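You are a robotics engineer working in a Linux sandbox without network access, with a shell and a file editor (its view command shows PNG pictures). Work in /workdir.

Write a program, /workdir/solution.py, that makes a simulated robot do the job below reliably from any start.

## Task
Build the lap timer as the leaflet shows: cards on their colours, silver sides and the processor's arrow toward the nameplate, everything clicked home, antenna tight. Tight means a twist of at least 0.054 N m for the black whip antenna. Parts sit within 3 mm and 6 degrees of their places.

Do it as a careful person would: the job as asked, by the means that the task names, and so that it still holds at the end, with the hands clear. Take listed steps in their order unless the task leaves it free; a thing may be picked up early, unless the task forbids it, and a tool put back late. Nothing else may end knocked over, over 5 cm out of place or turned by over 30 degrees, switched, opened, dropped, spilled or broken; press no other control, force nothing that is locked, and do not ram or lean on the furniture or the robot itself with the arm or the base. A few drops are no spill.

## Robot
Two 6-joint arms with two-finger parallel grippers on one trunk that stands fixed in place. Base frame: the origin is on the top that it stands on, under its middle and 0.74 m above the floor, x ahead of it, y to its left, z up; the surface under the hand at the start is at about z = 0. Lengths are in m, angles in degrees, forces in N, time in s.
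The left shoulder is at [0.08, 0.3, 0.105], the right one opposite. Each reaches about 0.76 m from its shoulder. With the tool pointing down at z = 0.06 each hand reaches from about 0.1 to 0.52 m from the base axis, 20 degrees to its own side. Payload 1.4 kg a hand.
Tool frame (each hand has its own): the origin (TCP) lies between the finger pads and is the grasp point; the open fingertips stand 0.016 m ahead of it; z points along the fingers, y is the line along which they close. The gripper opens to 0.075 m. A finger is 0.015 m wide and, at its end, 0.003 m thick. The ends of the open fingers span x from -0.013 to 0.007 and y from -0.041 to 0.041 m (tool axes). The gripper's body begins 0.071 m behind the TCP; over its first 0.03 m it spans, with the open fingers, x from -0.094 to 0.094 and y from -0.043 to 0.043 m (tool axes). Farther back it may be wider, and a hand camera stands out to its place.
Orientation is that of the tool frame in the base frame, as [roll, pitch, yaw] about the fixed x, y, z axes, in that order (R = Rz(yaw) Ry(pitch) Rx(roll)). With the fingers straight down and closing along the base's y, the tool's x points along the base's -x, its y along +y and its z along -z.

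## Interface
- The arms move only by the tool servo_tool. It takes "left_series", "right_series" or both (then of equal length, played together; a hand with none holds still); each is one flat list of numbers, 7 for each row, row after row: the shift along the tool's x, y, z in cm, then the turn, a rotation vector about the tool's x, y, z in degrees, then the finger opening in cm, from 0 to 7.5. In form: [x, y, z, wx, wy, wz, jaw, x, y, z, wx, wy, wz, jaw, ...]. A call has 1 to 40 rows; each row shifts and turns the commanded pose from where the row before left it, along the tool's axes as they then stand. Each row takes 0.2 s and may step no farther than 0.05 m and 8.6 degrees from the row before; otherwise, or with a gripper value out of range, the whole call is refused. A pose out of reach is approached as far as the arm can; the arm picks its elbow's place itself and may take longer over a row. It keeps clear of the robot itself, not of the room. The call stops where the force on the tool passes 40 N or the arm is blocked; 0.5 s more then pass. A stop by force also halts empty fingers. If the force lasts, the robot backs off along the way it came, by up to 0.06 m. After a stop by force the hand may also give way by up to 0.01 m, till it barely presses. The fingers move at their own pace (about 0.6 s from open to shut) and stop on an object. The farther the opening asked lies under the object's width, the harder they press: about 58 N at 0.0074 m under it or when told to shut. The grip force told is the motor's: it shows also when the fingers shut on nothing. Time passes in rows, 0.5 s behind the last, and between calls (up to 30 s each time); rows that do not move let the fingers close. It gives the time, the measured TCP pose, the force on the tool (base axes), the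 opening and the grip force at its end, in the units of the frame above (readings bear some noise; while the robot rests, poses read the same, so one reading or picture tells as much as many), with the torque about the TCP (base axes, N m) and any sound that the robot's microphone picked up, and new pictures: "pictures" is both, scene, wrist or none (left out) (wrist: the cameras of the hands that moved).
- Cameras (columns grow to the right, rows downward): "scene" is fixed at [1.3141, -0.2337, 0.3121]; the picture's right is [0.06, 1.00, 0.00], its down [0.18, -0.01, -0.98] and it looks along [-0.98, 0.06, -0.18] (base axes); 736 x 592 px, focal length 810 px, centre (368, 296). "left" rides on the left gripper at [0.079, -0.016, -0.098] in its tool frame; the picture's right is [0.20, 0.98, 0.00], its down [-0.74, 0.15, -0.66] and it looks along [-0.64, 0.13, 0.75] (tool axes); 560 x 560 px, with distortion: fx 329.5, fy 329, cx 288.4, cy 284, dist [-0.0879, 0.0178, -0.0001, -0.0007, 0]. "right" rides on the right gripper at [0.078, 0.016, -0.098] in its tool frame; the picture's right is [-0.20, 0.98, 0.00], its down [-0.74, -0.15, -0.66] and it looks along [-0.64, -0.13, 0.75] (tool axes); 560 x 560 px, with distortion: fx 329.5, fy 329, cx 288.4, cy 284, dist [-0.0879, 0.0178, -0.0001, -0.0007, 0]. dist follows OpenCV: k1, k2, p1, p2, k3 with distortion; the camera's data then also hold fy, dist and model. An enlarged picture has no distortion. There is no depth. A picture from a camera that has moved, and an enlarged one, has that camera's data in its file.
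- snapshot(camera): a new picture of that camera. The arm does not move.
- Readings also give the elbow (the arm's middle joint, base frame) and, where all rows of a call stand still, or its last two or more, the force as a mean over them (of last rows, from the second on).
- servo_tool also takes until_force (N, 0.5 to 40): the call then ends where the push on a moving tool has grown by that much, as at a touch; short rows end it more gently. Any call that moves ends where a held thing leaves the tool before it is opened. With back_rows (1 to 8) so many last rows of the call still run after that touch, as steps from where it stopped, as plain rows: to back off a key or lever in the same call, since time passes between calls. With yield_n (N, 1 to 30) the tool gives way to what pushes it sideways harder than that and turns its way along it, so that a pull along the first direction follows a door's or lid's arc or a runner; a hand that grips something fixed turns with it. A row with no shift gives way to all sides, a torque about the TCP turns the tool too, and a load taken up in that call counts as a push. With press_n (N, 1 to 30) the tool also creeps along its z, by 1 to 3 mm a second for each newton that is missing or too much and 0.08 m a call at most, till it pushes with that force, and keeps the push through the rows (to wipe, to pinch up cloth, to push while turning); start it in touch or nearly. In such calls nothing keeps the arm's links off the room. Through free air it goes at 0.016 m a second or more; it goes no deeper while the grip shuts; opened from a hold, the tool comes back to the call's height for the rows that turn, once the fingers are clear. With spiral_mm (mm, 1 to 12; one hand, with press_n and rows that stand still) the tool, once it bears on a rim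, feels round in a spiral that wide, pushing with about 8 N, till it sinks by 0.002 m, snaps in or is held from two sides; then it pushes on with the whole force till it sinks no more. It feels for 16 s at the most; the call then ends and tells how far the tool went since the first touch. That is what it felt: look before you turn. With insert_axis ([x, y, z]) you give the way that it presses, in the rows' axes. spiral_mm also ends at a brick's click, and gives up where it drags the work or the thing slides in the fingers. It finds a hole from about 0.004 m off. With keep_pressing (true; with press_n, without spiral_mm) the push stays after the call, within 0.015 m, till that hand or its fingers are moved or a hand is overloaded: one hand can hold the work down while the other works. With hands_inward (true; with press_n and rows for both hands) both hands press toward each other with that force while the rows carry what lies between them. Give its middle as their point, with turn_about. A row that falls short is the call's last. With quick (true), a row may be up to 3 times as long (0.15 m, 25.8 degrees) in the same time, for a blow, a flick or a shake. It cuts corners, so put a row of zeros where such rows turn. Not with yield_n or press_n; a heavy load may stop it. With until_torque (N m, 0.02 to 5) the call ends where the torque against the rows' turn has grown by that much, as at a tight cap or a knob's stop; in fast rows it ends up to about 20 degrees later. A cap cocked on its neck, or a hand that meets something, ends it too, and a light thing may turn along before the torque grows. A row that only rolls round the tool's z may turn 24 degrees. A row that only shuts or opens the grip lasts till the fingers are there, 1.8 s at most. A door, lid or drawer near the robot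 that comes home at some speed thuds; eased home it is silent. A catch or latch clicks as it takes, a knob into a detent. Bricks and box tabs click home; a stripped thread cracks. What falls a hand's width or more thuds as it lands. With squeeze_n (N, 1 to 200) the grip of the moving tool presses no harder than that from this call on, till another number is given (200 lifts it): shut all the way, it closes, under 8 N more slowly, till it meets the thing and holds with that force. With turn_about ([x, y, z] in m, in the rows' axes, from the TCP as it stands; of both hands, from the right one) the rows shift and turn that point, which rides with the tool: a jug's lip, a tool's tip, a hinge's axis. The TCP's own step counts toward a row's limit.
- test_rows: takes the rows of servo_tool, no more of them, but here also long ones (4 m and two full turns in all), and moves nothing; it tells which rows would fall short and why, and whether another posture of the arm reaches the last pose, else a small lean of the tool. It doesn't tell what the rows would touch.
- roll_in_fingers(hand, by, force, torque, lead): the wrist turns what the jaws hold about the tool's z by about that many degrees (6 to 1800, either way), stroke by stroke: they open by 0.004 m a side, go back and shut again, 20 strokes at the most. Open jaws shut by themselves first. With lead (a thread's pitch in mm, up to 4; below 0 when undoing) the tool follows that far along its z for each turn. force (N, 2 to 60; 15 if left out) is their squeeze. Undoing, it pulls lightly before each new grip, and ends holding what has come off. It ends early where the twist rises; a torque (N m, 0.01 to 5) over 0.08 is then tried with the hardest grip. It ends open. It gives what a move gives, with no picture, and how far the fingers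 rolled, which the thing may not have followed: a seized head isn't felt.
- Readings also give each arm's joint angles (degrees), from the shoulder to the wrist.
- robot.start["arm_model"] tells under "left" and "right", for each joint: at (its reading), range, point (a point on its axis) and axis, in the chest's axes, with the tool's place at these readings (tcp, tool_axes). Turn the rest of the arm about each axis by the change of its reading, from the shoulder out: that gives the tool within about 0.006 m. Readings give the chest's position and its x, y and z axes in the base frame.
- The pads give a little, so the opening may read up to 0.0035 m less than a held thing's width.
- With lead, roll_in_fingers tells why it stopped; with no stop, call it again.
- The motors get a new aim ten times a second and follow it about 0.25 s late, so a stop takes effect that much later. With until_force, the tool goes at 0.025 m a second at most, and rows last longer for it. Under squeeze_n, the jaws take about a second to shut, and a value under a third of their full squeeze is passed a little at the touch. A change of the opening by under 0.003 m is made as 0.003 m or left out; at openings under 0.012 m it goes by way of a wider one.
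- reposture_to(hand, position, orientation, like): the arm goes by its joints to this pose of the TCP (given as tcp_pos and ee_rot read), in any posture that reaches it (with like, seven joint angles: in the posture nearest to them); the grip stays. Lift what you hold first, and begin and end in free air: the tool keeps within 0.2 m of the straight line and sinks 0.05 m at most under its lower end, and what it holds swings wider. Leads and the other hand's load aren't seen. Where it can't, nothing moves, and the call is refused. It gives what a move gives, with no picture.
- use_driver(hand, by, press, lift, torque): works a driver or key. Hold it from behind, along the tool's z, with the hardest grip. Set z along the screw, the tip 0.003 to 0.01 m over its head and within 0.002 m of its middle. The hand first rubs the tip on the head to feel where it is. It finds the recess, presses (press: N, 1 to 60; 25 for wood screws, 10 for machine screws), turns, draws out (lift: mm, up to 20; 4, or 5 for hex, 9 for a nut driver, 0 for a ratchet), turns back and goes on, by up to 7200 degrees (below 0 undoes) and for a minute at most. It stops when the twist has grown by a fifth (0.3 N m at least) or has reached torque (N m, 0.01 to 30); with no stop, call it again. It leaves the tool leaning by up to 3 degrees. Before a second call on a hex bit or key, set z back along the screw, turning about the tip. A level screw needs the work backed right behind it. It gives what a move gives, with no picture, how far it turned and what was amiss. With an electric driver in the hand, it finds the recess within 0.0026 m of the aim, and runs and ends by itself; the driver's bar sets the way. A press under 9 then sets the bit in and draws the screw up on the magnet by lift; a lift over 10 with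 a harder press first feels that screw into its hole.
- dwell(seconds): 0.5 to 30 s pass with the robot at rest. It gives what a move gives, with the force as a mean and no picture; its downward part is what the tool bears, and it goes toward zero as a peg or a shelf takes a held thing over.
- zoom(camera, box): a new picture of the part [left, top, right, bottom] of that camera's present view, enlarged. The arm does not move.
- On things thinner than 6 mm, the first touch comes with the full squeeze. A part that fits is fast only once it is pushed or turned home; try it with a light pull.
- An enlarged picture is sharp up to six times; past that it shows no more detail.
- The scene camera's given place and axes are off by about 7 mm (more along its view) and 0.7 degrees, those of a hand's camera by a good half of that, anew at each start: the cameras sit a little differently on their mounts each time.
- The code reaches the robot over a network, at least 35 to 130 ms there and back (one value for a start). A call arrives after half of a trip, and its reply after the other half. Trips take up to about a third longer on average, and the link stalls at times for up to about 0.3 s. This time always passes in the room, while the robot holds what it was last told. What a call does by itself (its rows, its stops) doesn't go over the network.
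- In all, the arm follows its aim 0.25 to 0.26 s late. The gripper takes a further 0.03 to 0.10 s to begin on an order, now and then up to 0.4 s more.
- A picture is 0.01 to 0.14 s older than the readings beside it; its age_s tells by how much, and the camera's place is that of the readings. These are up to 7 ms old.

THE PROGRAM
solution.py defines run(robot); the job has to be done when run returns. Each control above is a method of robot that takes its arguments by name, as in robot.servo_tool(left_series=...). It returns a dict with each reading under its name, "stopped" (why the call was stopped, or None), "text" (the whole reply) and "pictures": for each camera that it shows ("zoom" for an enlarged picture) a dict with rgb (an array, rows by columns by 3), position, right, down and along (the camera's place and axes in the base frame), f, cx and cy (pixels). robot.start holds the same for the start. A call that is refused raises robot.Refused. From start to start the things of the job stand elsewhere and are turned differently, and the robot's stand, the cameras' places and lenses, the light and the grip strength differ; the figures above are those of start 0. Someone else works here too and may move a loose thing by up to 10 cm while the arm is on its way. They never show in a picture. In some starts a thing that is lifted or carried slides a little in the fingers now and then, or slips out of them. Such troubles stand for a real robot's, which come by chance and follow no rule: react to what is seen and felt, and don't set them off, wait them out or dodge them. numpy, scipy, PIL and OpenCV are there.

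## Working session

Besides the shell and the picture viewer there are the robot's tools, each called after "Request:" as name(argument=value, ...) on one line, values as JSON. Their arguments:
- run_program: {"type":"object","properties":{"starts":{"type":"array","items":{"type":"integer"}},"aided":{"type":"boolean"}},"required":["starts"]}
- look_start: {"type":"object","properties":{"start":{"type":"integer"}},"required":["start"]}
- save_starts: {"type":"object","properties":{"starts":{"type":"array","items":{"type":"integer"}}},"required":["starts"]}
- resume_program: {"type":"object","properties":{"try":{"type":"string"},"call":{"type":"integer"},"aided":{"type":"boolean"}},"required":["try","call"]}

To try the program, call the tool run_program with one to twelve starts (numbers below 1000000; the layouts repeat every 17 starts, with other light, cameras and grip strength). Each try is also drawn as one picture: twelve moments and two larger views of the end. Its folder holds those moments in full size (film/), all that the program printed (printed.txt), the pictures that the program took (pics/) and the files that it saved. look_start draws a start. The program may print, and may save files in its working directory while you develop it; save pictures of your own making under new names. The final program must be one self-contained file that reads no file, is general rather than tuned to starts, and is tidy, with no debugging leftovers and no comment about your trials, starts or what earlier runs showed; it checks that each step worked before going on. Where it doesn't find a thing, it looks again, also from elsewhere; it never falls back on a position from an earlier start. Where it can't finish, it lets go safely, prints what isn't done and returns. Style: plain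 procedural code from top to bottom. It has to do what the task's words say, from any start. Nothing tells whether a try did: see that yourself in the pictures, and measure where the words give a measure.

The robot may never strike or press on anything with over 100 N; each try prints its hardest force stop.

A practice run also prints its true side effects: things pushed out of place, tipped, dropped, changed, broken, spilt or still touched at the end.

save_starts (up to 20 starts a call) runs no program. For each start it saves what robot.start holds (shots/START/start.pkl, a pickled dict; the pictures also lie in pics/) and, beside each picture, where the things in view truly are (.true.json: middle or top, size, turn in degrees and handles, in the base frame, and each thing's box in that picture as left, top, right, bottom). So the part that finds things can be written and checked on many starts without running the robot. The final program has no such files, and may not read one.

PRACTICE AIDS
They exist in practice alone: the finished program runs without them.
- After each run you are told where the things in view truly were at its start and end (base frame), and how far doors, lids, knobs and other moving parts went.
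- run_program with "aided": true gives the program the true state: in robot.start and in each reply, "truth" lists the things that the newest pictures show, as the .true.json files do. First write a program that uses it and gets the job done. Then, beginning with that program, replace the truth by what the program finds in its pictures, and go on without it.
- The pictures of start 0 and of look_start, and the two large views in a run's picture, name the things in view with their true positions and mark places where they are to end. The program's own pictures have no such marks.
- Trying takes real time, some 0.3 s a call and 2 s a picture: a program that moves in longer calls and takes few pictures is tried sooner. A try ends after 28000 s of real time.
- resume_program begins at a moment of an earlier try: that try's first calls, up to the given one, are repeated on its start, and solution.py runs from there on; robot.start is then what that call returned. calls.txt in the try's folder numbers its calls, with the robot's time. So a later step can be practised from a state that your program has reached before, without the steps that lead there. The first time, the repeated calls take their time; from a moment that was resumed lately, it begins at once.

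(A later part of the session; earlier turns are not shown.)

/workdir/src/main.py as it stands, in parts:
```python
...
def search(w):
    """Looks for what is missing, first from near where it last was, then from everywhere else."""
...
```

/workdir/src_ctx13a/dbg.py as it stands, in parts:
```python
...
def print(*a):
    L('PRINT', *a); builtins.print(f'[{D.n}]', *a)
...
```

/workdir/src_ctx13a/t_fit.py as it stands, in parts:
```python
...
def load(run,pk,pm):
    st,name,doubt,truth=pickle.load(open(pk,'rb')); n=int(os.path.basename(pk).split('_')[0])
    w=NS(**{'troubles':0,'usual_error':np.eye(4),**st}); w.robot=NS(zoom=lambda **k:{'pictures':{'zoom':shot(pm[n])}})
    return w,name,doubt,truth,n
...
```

```bash
cd /workdir; cat > dev/ant.py <<'E'
import pickle,glob,re,sys,numpy as np
for r in sys.argv[1:]:
    log=open(f'runs/{r}/log.txt').read()
    i=log.index('>screw_home'); n0=int(re.search(r'@(\d+)',log[i:]).group(1))
    ev={}
    for m in re.finditer(r'#(\d+) t\d+ 24r .*until_torque.* h(-?\d+) s\d+\) g([\d.]+) .*Mz(-?[\d.]+) sl\d+ *(.*)',log[i:]):
        s=re.search(r'row (\d+)',m.group(5)); ev[int(m.group(1))]=f"[stroke{' s'+s.group(1) if s else ''} h{m.group(2)} Mz{m.group(4)}]"
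    for f in glob.glob(f'runs/{r}/st/*.pkl'):
        n=int(re.search(r'/(\d+)_',f[f.index('st/')+2:]).group(1))
        if n>=n0:
            t=pickle.load(open(f,'rb'))[3]; a,b=t['black whip antenna'],t['timer base']
            ev[n]=f"{(a['yaw']-b['yaw']+180)%360-180:.0f}/b{b['yaw']:.0f}/z{a['centre'][2]*1000:.0f}"
    out=[]
    for n in sorted(ev):
        if not out or out[-1]!=ev[n]: out.append(ev[n])
    print(r,' '.join(out)); print()
E
python3 dev/ant.py 032_start55 032_start56 032_start54 034_start77 037_start101 037_start113 035_start73 2>&1 | cut -c1-900; python3 - <<'E'
import pickle,glob
f=sorted(glob.glob('/workdir/runs/032_start55/st/*antenna.pkl'))[-1]
print(pickle.load(open(f,'rb'))[3]['black whip antenna'])
E
```

```text
032_start55 83/b-170/z75 [stroke h71 Mz0.06] -110/b-169/z75 [stroke h71 Mz0.09] 59/b-169/z74 [stroke h71 Mz0.09] -127/b-169/z74 [stroke h72 Mz0.04] 42/b-169/z74 [stroke h72 Mz0.10] -154/b-169/z73 [stroke h72 Mz0.04] 20/b-169/z73 [stroke h72 Mz0.06] -170/b-169/z72 [stroke s14 h158 Mz-0.04] 86/b-169/z72 [stroke s5 h-119 Mz-0.05] 87/b-169/z72

032_start56 90/b1/z75 [stroke h80 Mz0.11] -104/b1/z75 [stroke h80 Mz0.15] 67/b1/z74 [stroke h80 Mz0.12] -125/b1/z74 [stroke h80 Mz0.10] 43/b0/z74 [stroke h80 Mz0.09] -146/b0/z73 [stroke h80 Mz0.02] 21/b1/z73 [stroke h80 Mz0.05] -171/b1/z72 [stroke s14 h169 Mz-0.02] 90/b1/z72 [stroke s2 h-90 Mz-0.06] 94/b-5/z72

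032_start54 121/b150/z75 [stroke h117 Mz0.01] -68/b150/z75 [stroke h117 Mz0.07] 101/b150/z74 [stroke h117 Mz0.09] -90/b150/z74 [stroke h118 Mz0.06] 77/b151/z74 [stroke h117 Mz0.09] -113/b151/z73 [stroke h118 Mz0.02] 56/b151/z73 [stroke h118 Mz-0.03] -137/b152/z72 [stroke s14 h-154 Mz0.03] 121/b152/z72 [stroke s2 h-54 Mz-0.01] 126/b147/z72

034_start77 179/b88/z75 [stroke h103 Mz0.13] -16/b88/z75 [stroke h104 Mz0.06] 158/b88/z74 [stroke h103 Mz0.09] -32/b88/z74 [stroke h103 Mz0.08] 132/b88/z74 [stroke h103 Mz0.09] -57/b88/z73 [stroke h104 Mz0.05] 114/b88/z73 [stroke h104 Mz0.09] -82/b88/z72 [stroke s14 h-167 Mz-0.03] -180/b88/z72 [stroke s6 h-98 Mz-0.06] -180/b88/z72

037_start101 82/b40/z75 [stroke h98 Mz0.07] -111/b40/z75 [stroke h98 Mz0.06] 57/b40/z74 [stroke h98 Mz0.06] -129/b40/z74 [stroke h98 Mz0.07] 41/b40/z74 [stroke h98 Mz0.05] -152/b40/z73 [stroke h98 Mz0.06] 19/b40/z73 [stroke h98 Mz0.03] -168/b40/z72 [stroke s18 h161 Mz-0.06] 87/b40/z72 [stroke s3 h-90 Mz-0.08] 87/b40/z72

037_start113 91/b-114/z75 [stroke h95 Mz0.05] -100/b-114/z75 [stroke h95 Mz0.08] 67/b-114/z74 [stroke h95 Mz0.05] -123/b-114/z74 [stroke h96 Mz0.08] 46/b-114/z74 [stroke h95 Mz0.05] -146/b-114/z73 [stroke h95 Mz0.06] 25/b-114/z73 [stroke h95 Mz0.07] -166/b-114/z72 [stroke s14 h-176 Mz0.01] 93/b-115/z72 [stroke s2 h-75 Mz-0.13] 99/b-116/z72

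035_start73 90/b45/z75 [stroke h102 Mz0.03] -95/b45/z75 [stroke h102 Mz0.08] 78/b41/z74 [stroke h99 Mz0.09] -111/b36/z74 [stroke h93 Mz0.10] 56/b32/z74 [stroke h91 Mz0.10] -126/b30/z73 [stroke h89 Mz0.07] 57/b26/z73 [stroke h84 Mz0.10] -94/b22/z73 [stroke h-116 Mz-0.02] -127/b23/z73 -127/b24/z73 [stroke h99 Mz0.04] 38/b24/z72 [stroke s7 h-113 Mz-0.04] 5/b24/z72 [stroke s3 h-78 Mz-0.07] 6/b24/z72

{'name': 'black whip antenna', 'centre': [0.296, -0.373, 0.072], 'size': [0.016, 0.016, 0.106], 'yaw': -82.0, 'tilt': 0, 'foot_top_z': [0.019, 0.125]}
```

```bash
cd /workdir; python3 - <<'E'
import cv2,glob,numpy as np,re
def n(f): return int(re.findall(r'(\d+)_zoom',f)[0])
for s,a,b,k in ((135,300,420,30),(134,235,320,18)):
    fs=[f for f in sorted(glob.glob(f'runs/045_start{s}/pics/*_zoom.png'),key=n) if a<=n(f)<=b]
    print(s,[n(f) for f in fs])
    fs=fs[:40]
    ims=[cv2.putText(cv2.resize(cv2.imread(f),(200,200)),str(n(f)),(4,16),0,.55,(255,0,255),2) for f in fs]
    ims+=[np.zeros((200,200,3),np.uint8)]*(-len(ims)%8)
    cv2.imwrite(f'pics/c{s}.png',np.vstack([np.hstack(ims[i:i+8]) for i in range(0,len(ims),8)]))
E
sed -e '/^R={/,/^130:/d' dev/chk044.py > /tmp/tail.py; cat > dev/chk045.py <<'E'
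R={
131:[(.402,-.245,.015,89),(.381,-.315,.042,88),(.382,-.269,.042,88),(.419,-.315,.042,89),(.42,-.27,.042,88),(.402,-.219,.034,89),(.401,-.268,.051,88),(.43,-.164,.04,88),(.38,-.163,.072,-151)],
132:[(.293,-.124,.015,-158),(.365,-.115,.042,-158),(.322,-.133,.042,-158),(.351,-.08,.042,-158),(.308,-.097,.043,-158),(.269,-.134,.034,-158),(.314,-.115,.051,22),(.208,-.13,.04,-158),(.227,-.176,.072,-68)],
134:[(.334,-.277,.015,47),(.273,-.315,.042,47),(.304,-.281,.042,47),(.3,-.341,.042,47),(.331,-.308,.042,46),(.352,-.258,.034,47),(.318,-.294,.051,-133),(.408,-.235,.04,47),(.371,-.201,.072,138)],
135:[(.371,-.285,.015,56),(.316,-.333,.042,57),(.342,-.294,.042,56),(.348,-.354,.042,57),(.374,-.315,.042,57),(.385,-.263,.034,56),(.358,-.304,.051,56),(.437,-.232,.04,57),(.396,-.204,.072,176)],
136:[(.347,-.321,.015,32),(.278,-.342,.042,31),(.317,-.318,.042,31),(.297,-.374,.042,32),(.337,-.35,.042,31),(.369,-.308,.034,32),(.328,-.334,.051,-148),(.43,-.301,.04,31),(.404,-.259,.072,120)],
137:[(.379,-.294,.015,71),(.338,-.354,.042,71),(.353,-.31,.042,70),(.374,-.367,.042,71),(.389,-.323,.042,71),(.387,-.269,.034,71),(.371,-.316,.051,71),(.43,-.225,.04,71),(.382,-.209,.072,165)],
138:[(.389,-.262,.015,-105),(.425,-.199,.042,-105),(.413,-.243,.042,-105),(.388,-.19,.042,-105),(.377,-.234,.042,-105),(.382,-.287,.034,-105),(.395,-.24,.051,-105),(.343,-.334,.04,-104),(.392,-.347,.072,-11)],
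139:[(.309,-.202,.015,164),(.37,-.24,.042,163),(.326,-.227,.042,163),(.381,-.203,.042,163),(.337,-.19,.042,163),(.284,-.195,.034,164),(.331,-.208,.051,-16),(.239,-.154,.04,164),(.224,-.202,.072,-105)],
140:[(.328,-.338,.015,19),(.255,-.343,.042,19),(.299,-.328,.042,19),(.268,-.379,.042,19),(.312,-.364,.042,19),(.353,-.329,.034,20),(.306,-.345,.051,-161),(.413,-.336,.04,20),(.397,-.288,.072,115)],
141:[(.336,-.344,.015,1),(.266,-.326,.043,1),(.312,-.325,.042,1),(.267,-.364,.042,1),(.312,-.363,.042,0),(.362,-.343,.034,2),(.313,-.344,.051,-179),(.417,-.368,.04,1),(.416,-.318,.072,91)],
142:[(.362,-.255,.015,-95),(.387,-.187,.042,-96),(.383,-.232,.042,-94),(.349,-.183,.042,-95),(.345,-.23,.042,-96),(.36,-.281,.034,-94),(.364,-.232,.051,-95),(.329,-.334,.04,-94),(.379,-.338,.072,-5)],
143:[(.344,-.298,.015,-59),(.324,-.228,.042,-59),(.348,-.268,.042,-59),(.292,-.248,.042,-59),(.316,-.288,.042,-59),(.358,-.32,.034,-59),(.333,-.278,.051,121),(.364,-.381,.04,-59),(.407,-.355,.072,35)]}
E
cat /tmp/tail.py >> dev/chk045.py; python3 dev/chk045.py
```

```text
135 [301, 303, 305, 307, 317, 318, 322, 325, 328, 331, 333, 337, 342, 344, 346, 356, 357, 358, 362, 364, 366, 370, 376, 383, 389, 391, 393, 397, 402, 403, 405, 408, 410, 412, 414]
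134 [237, 238, 240, 242, 244, 246, 254, 255, 261, 263, 265, 267, 269, 277, 279, 281, 283, 288, 293, 301, 306, 308, 311, 313, 317, 320]
131 worst offset 1.0 mm worst turn 1 antenna turn on base 120
132 worst offset 0.7 mm worst turn 0 antenna turn on base 90
134 worst offset 0.8 mm worst turn 1 antenna turn on base 91
135 worst offset 1.0 mm worst turn 1 antenna turn on base 120
136 worst offset 1.7 mm worst turn 1 antenna turn on base 88
137 worst offset 0.8 mm worst turn 1 antenna turn on base 94
138 worst offset 1.0 mm worst turn 1 antenna turn on base 94
139 worst offset 1.2 mm worst turn 1 antenna turn on base 91
140 worst offset 0.8 mm worst turn 1 antenna turn on base 96
141 worst offset 0.8 mm worst turn 1 antenna turn on base 90
142 worst offset 0.8 mm worst turn 1 antenna turn on base 90
143 worst offset 1.1 mm worst turn 0 antenna turn on base 94
```

View /workdir/pics/c135.png

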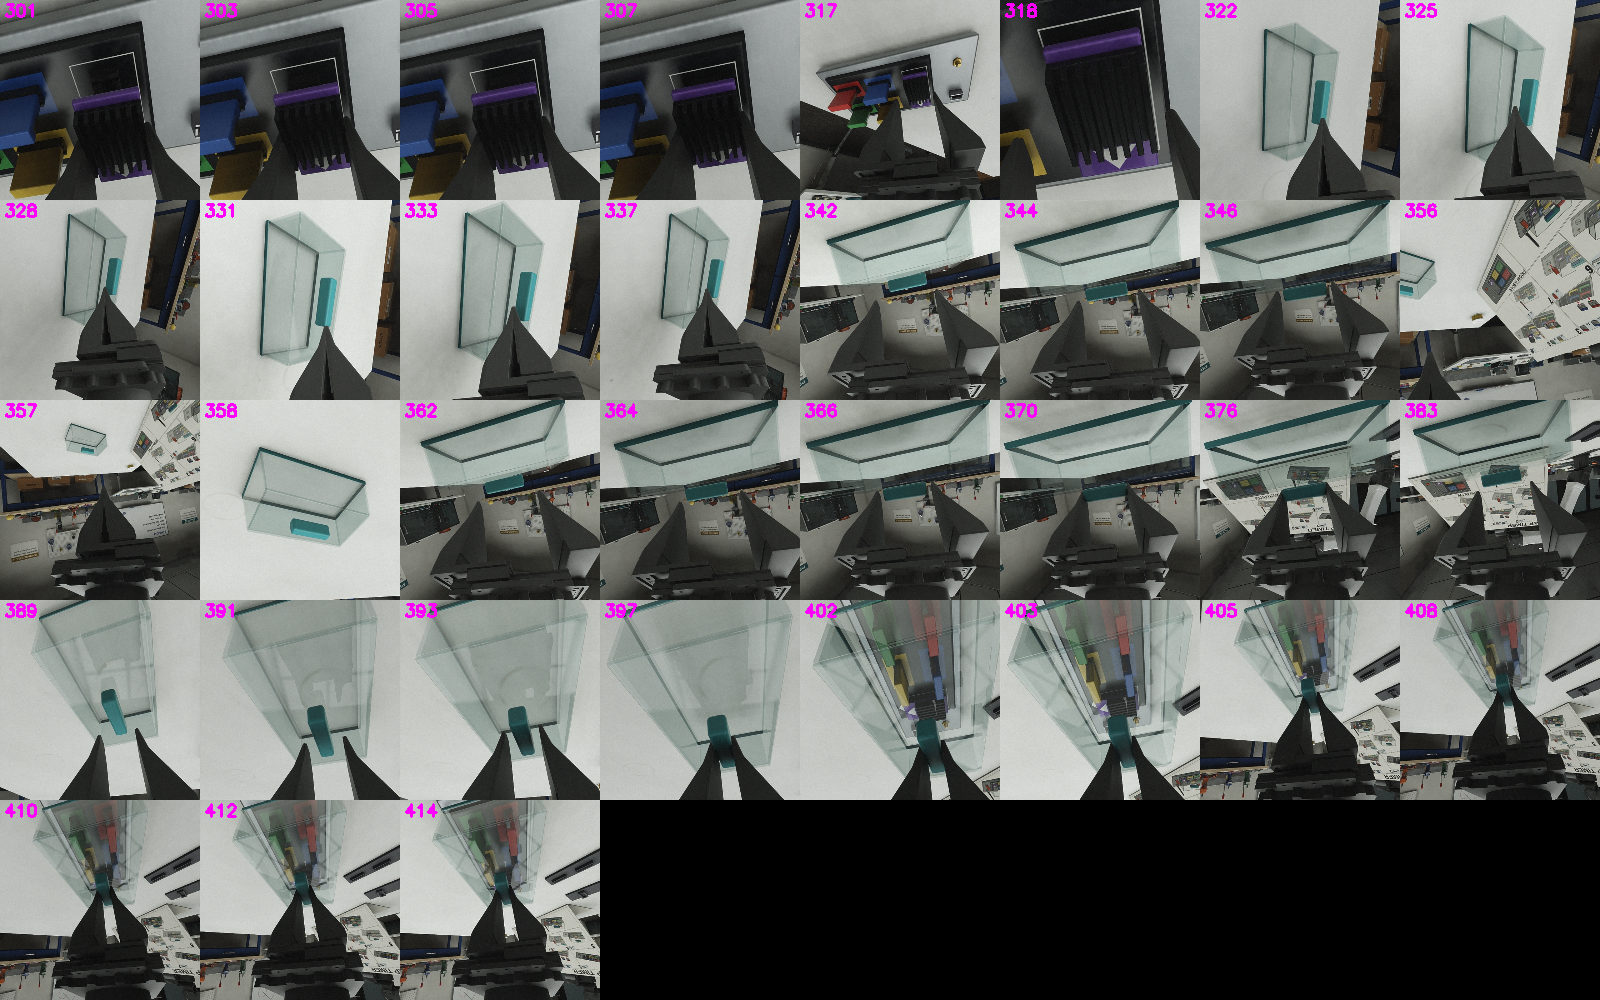

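View /workdir/pics/c134.png

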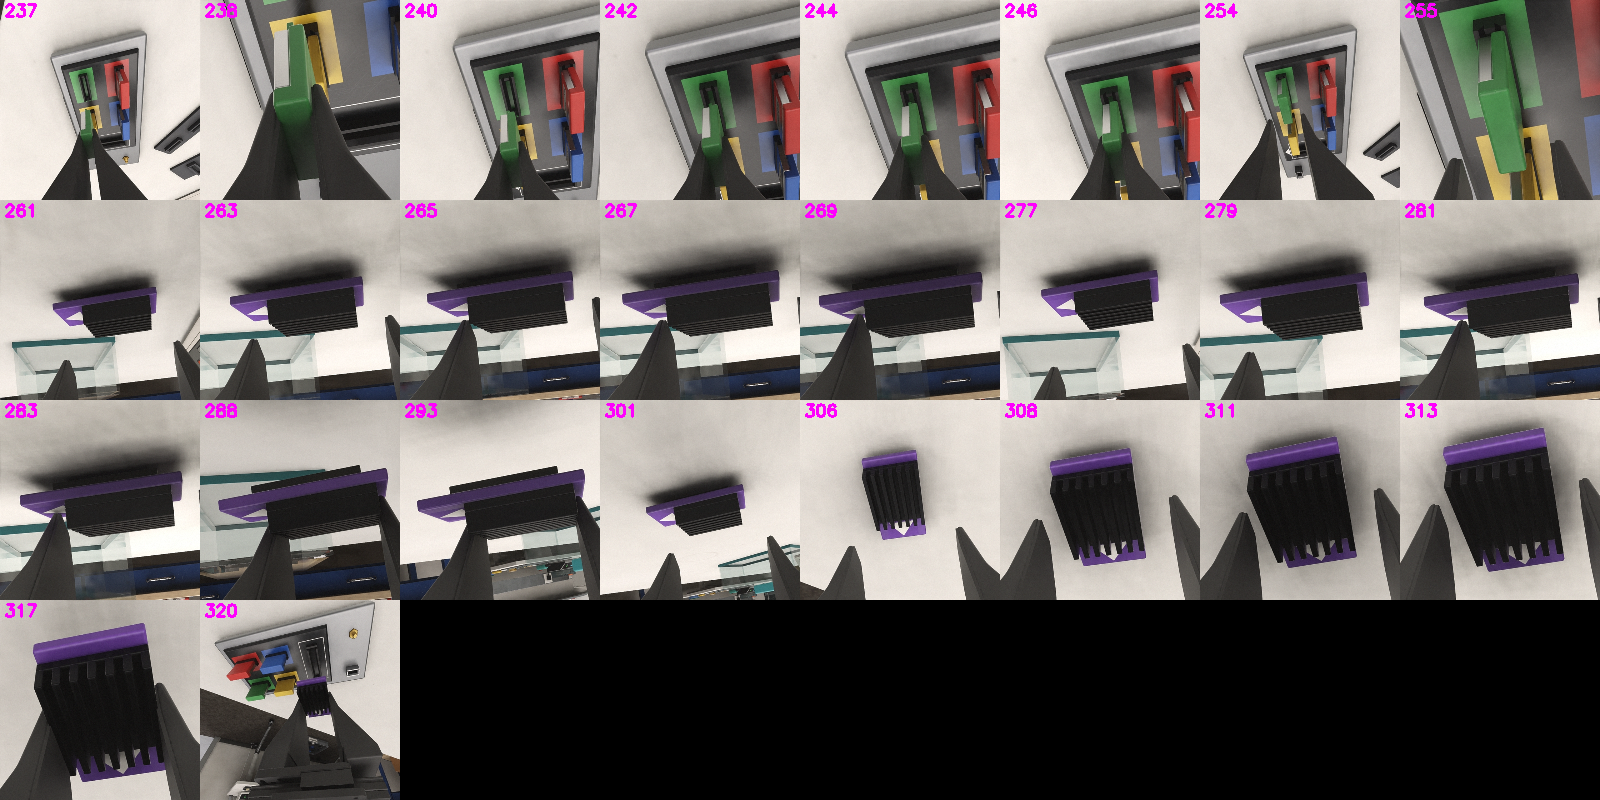

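```bash
cd /workdir; md5sum solution.py runs/044_start119/solution.py runs/045_start143/solution.py; grep -ciE "debug|pickle|truth|open\(" solution.py; grep -hv "is home\.$" runs/04[45]_*/printed.txt | sort | uniq -c
```

```text
01899c540533e45dc6f8210e61c0194a  solution.py
01899c540533e45dc6f8210e61c0194a  runs/044_start119/solution.py
01899c540533e45dc6f8210e61c0194a  runs/045_start143/solution.py
0
     24 The lap timer is built.
      1 antenna: the antenna does not look to be home
      1 cover: the fingers have lost their hold
      1 log stick: the log stick does not look to be home
      1 processor: the fingers have not closed on the processor as they should
      1 processor: the processor is not where it was
```

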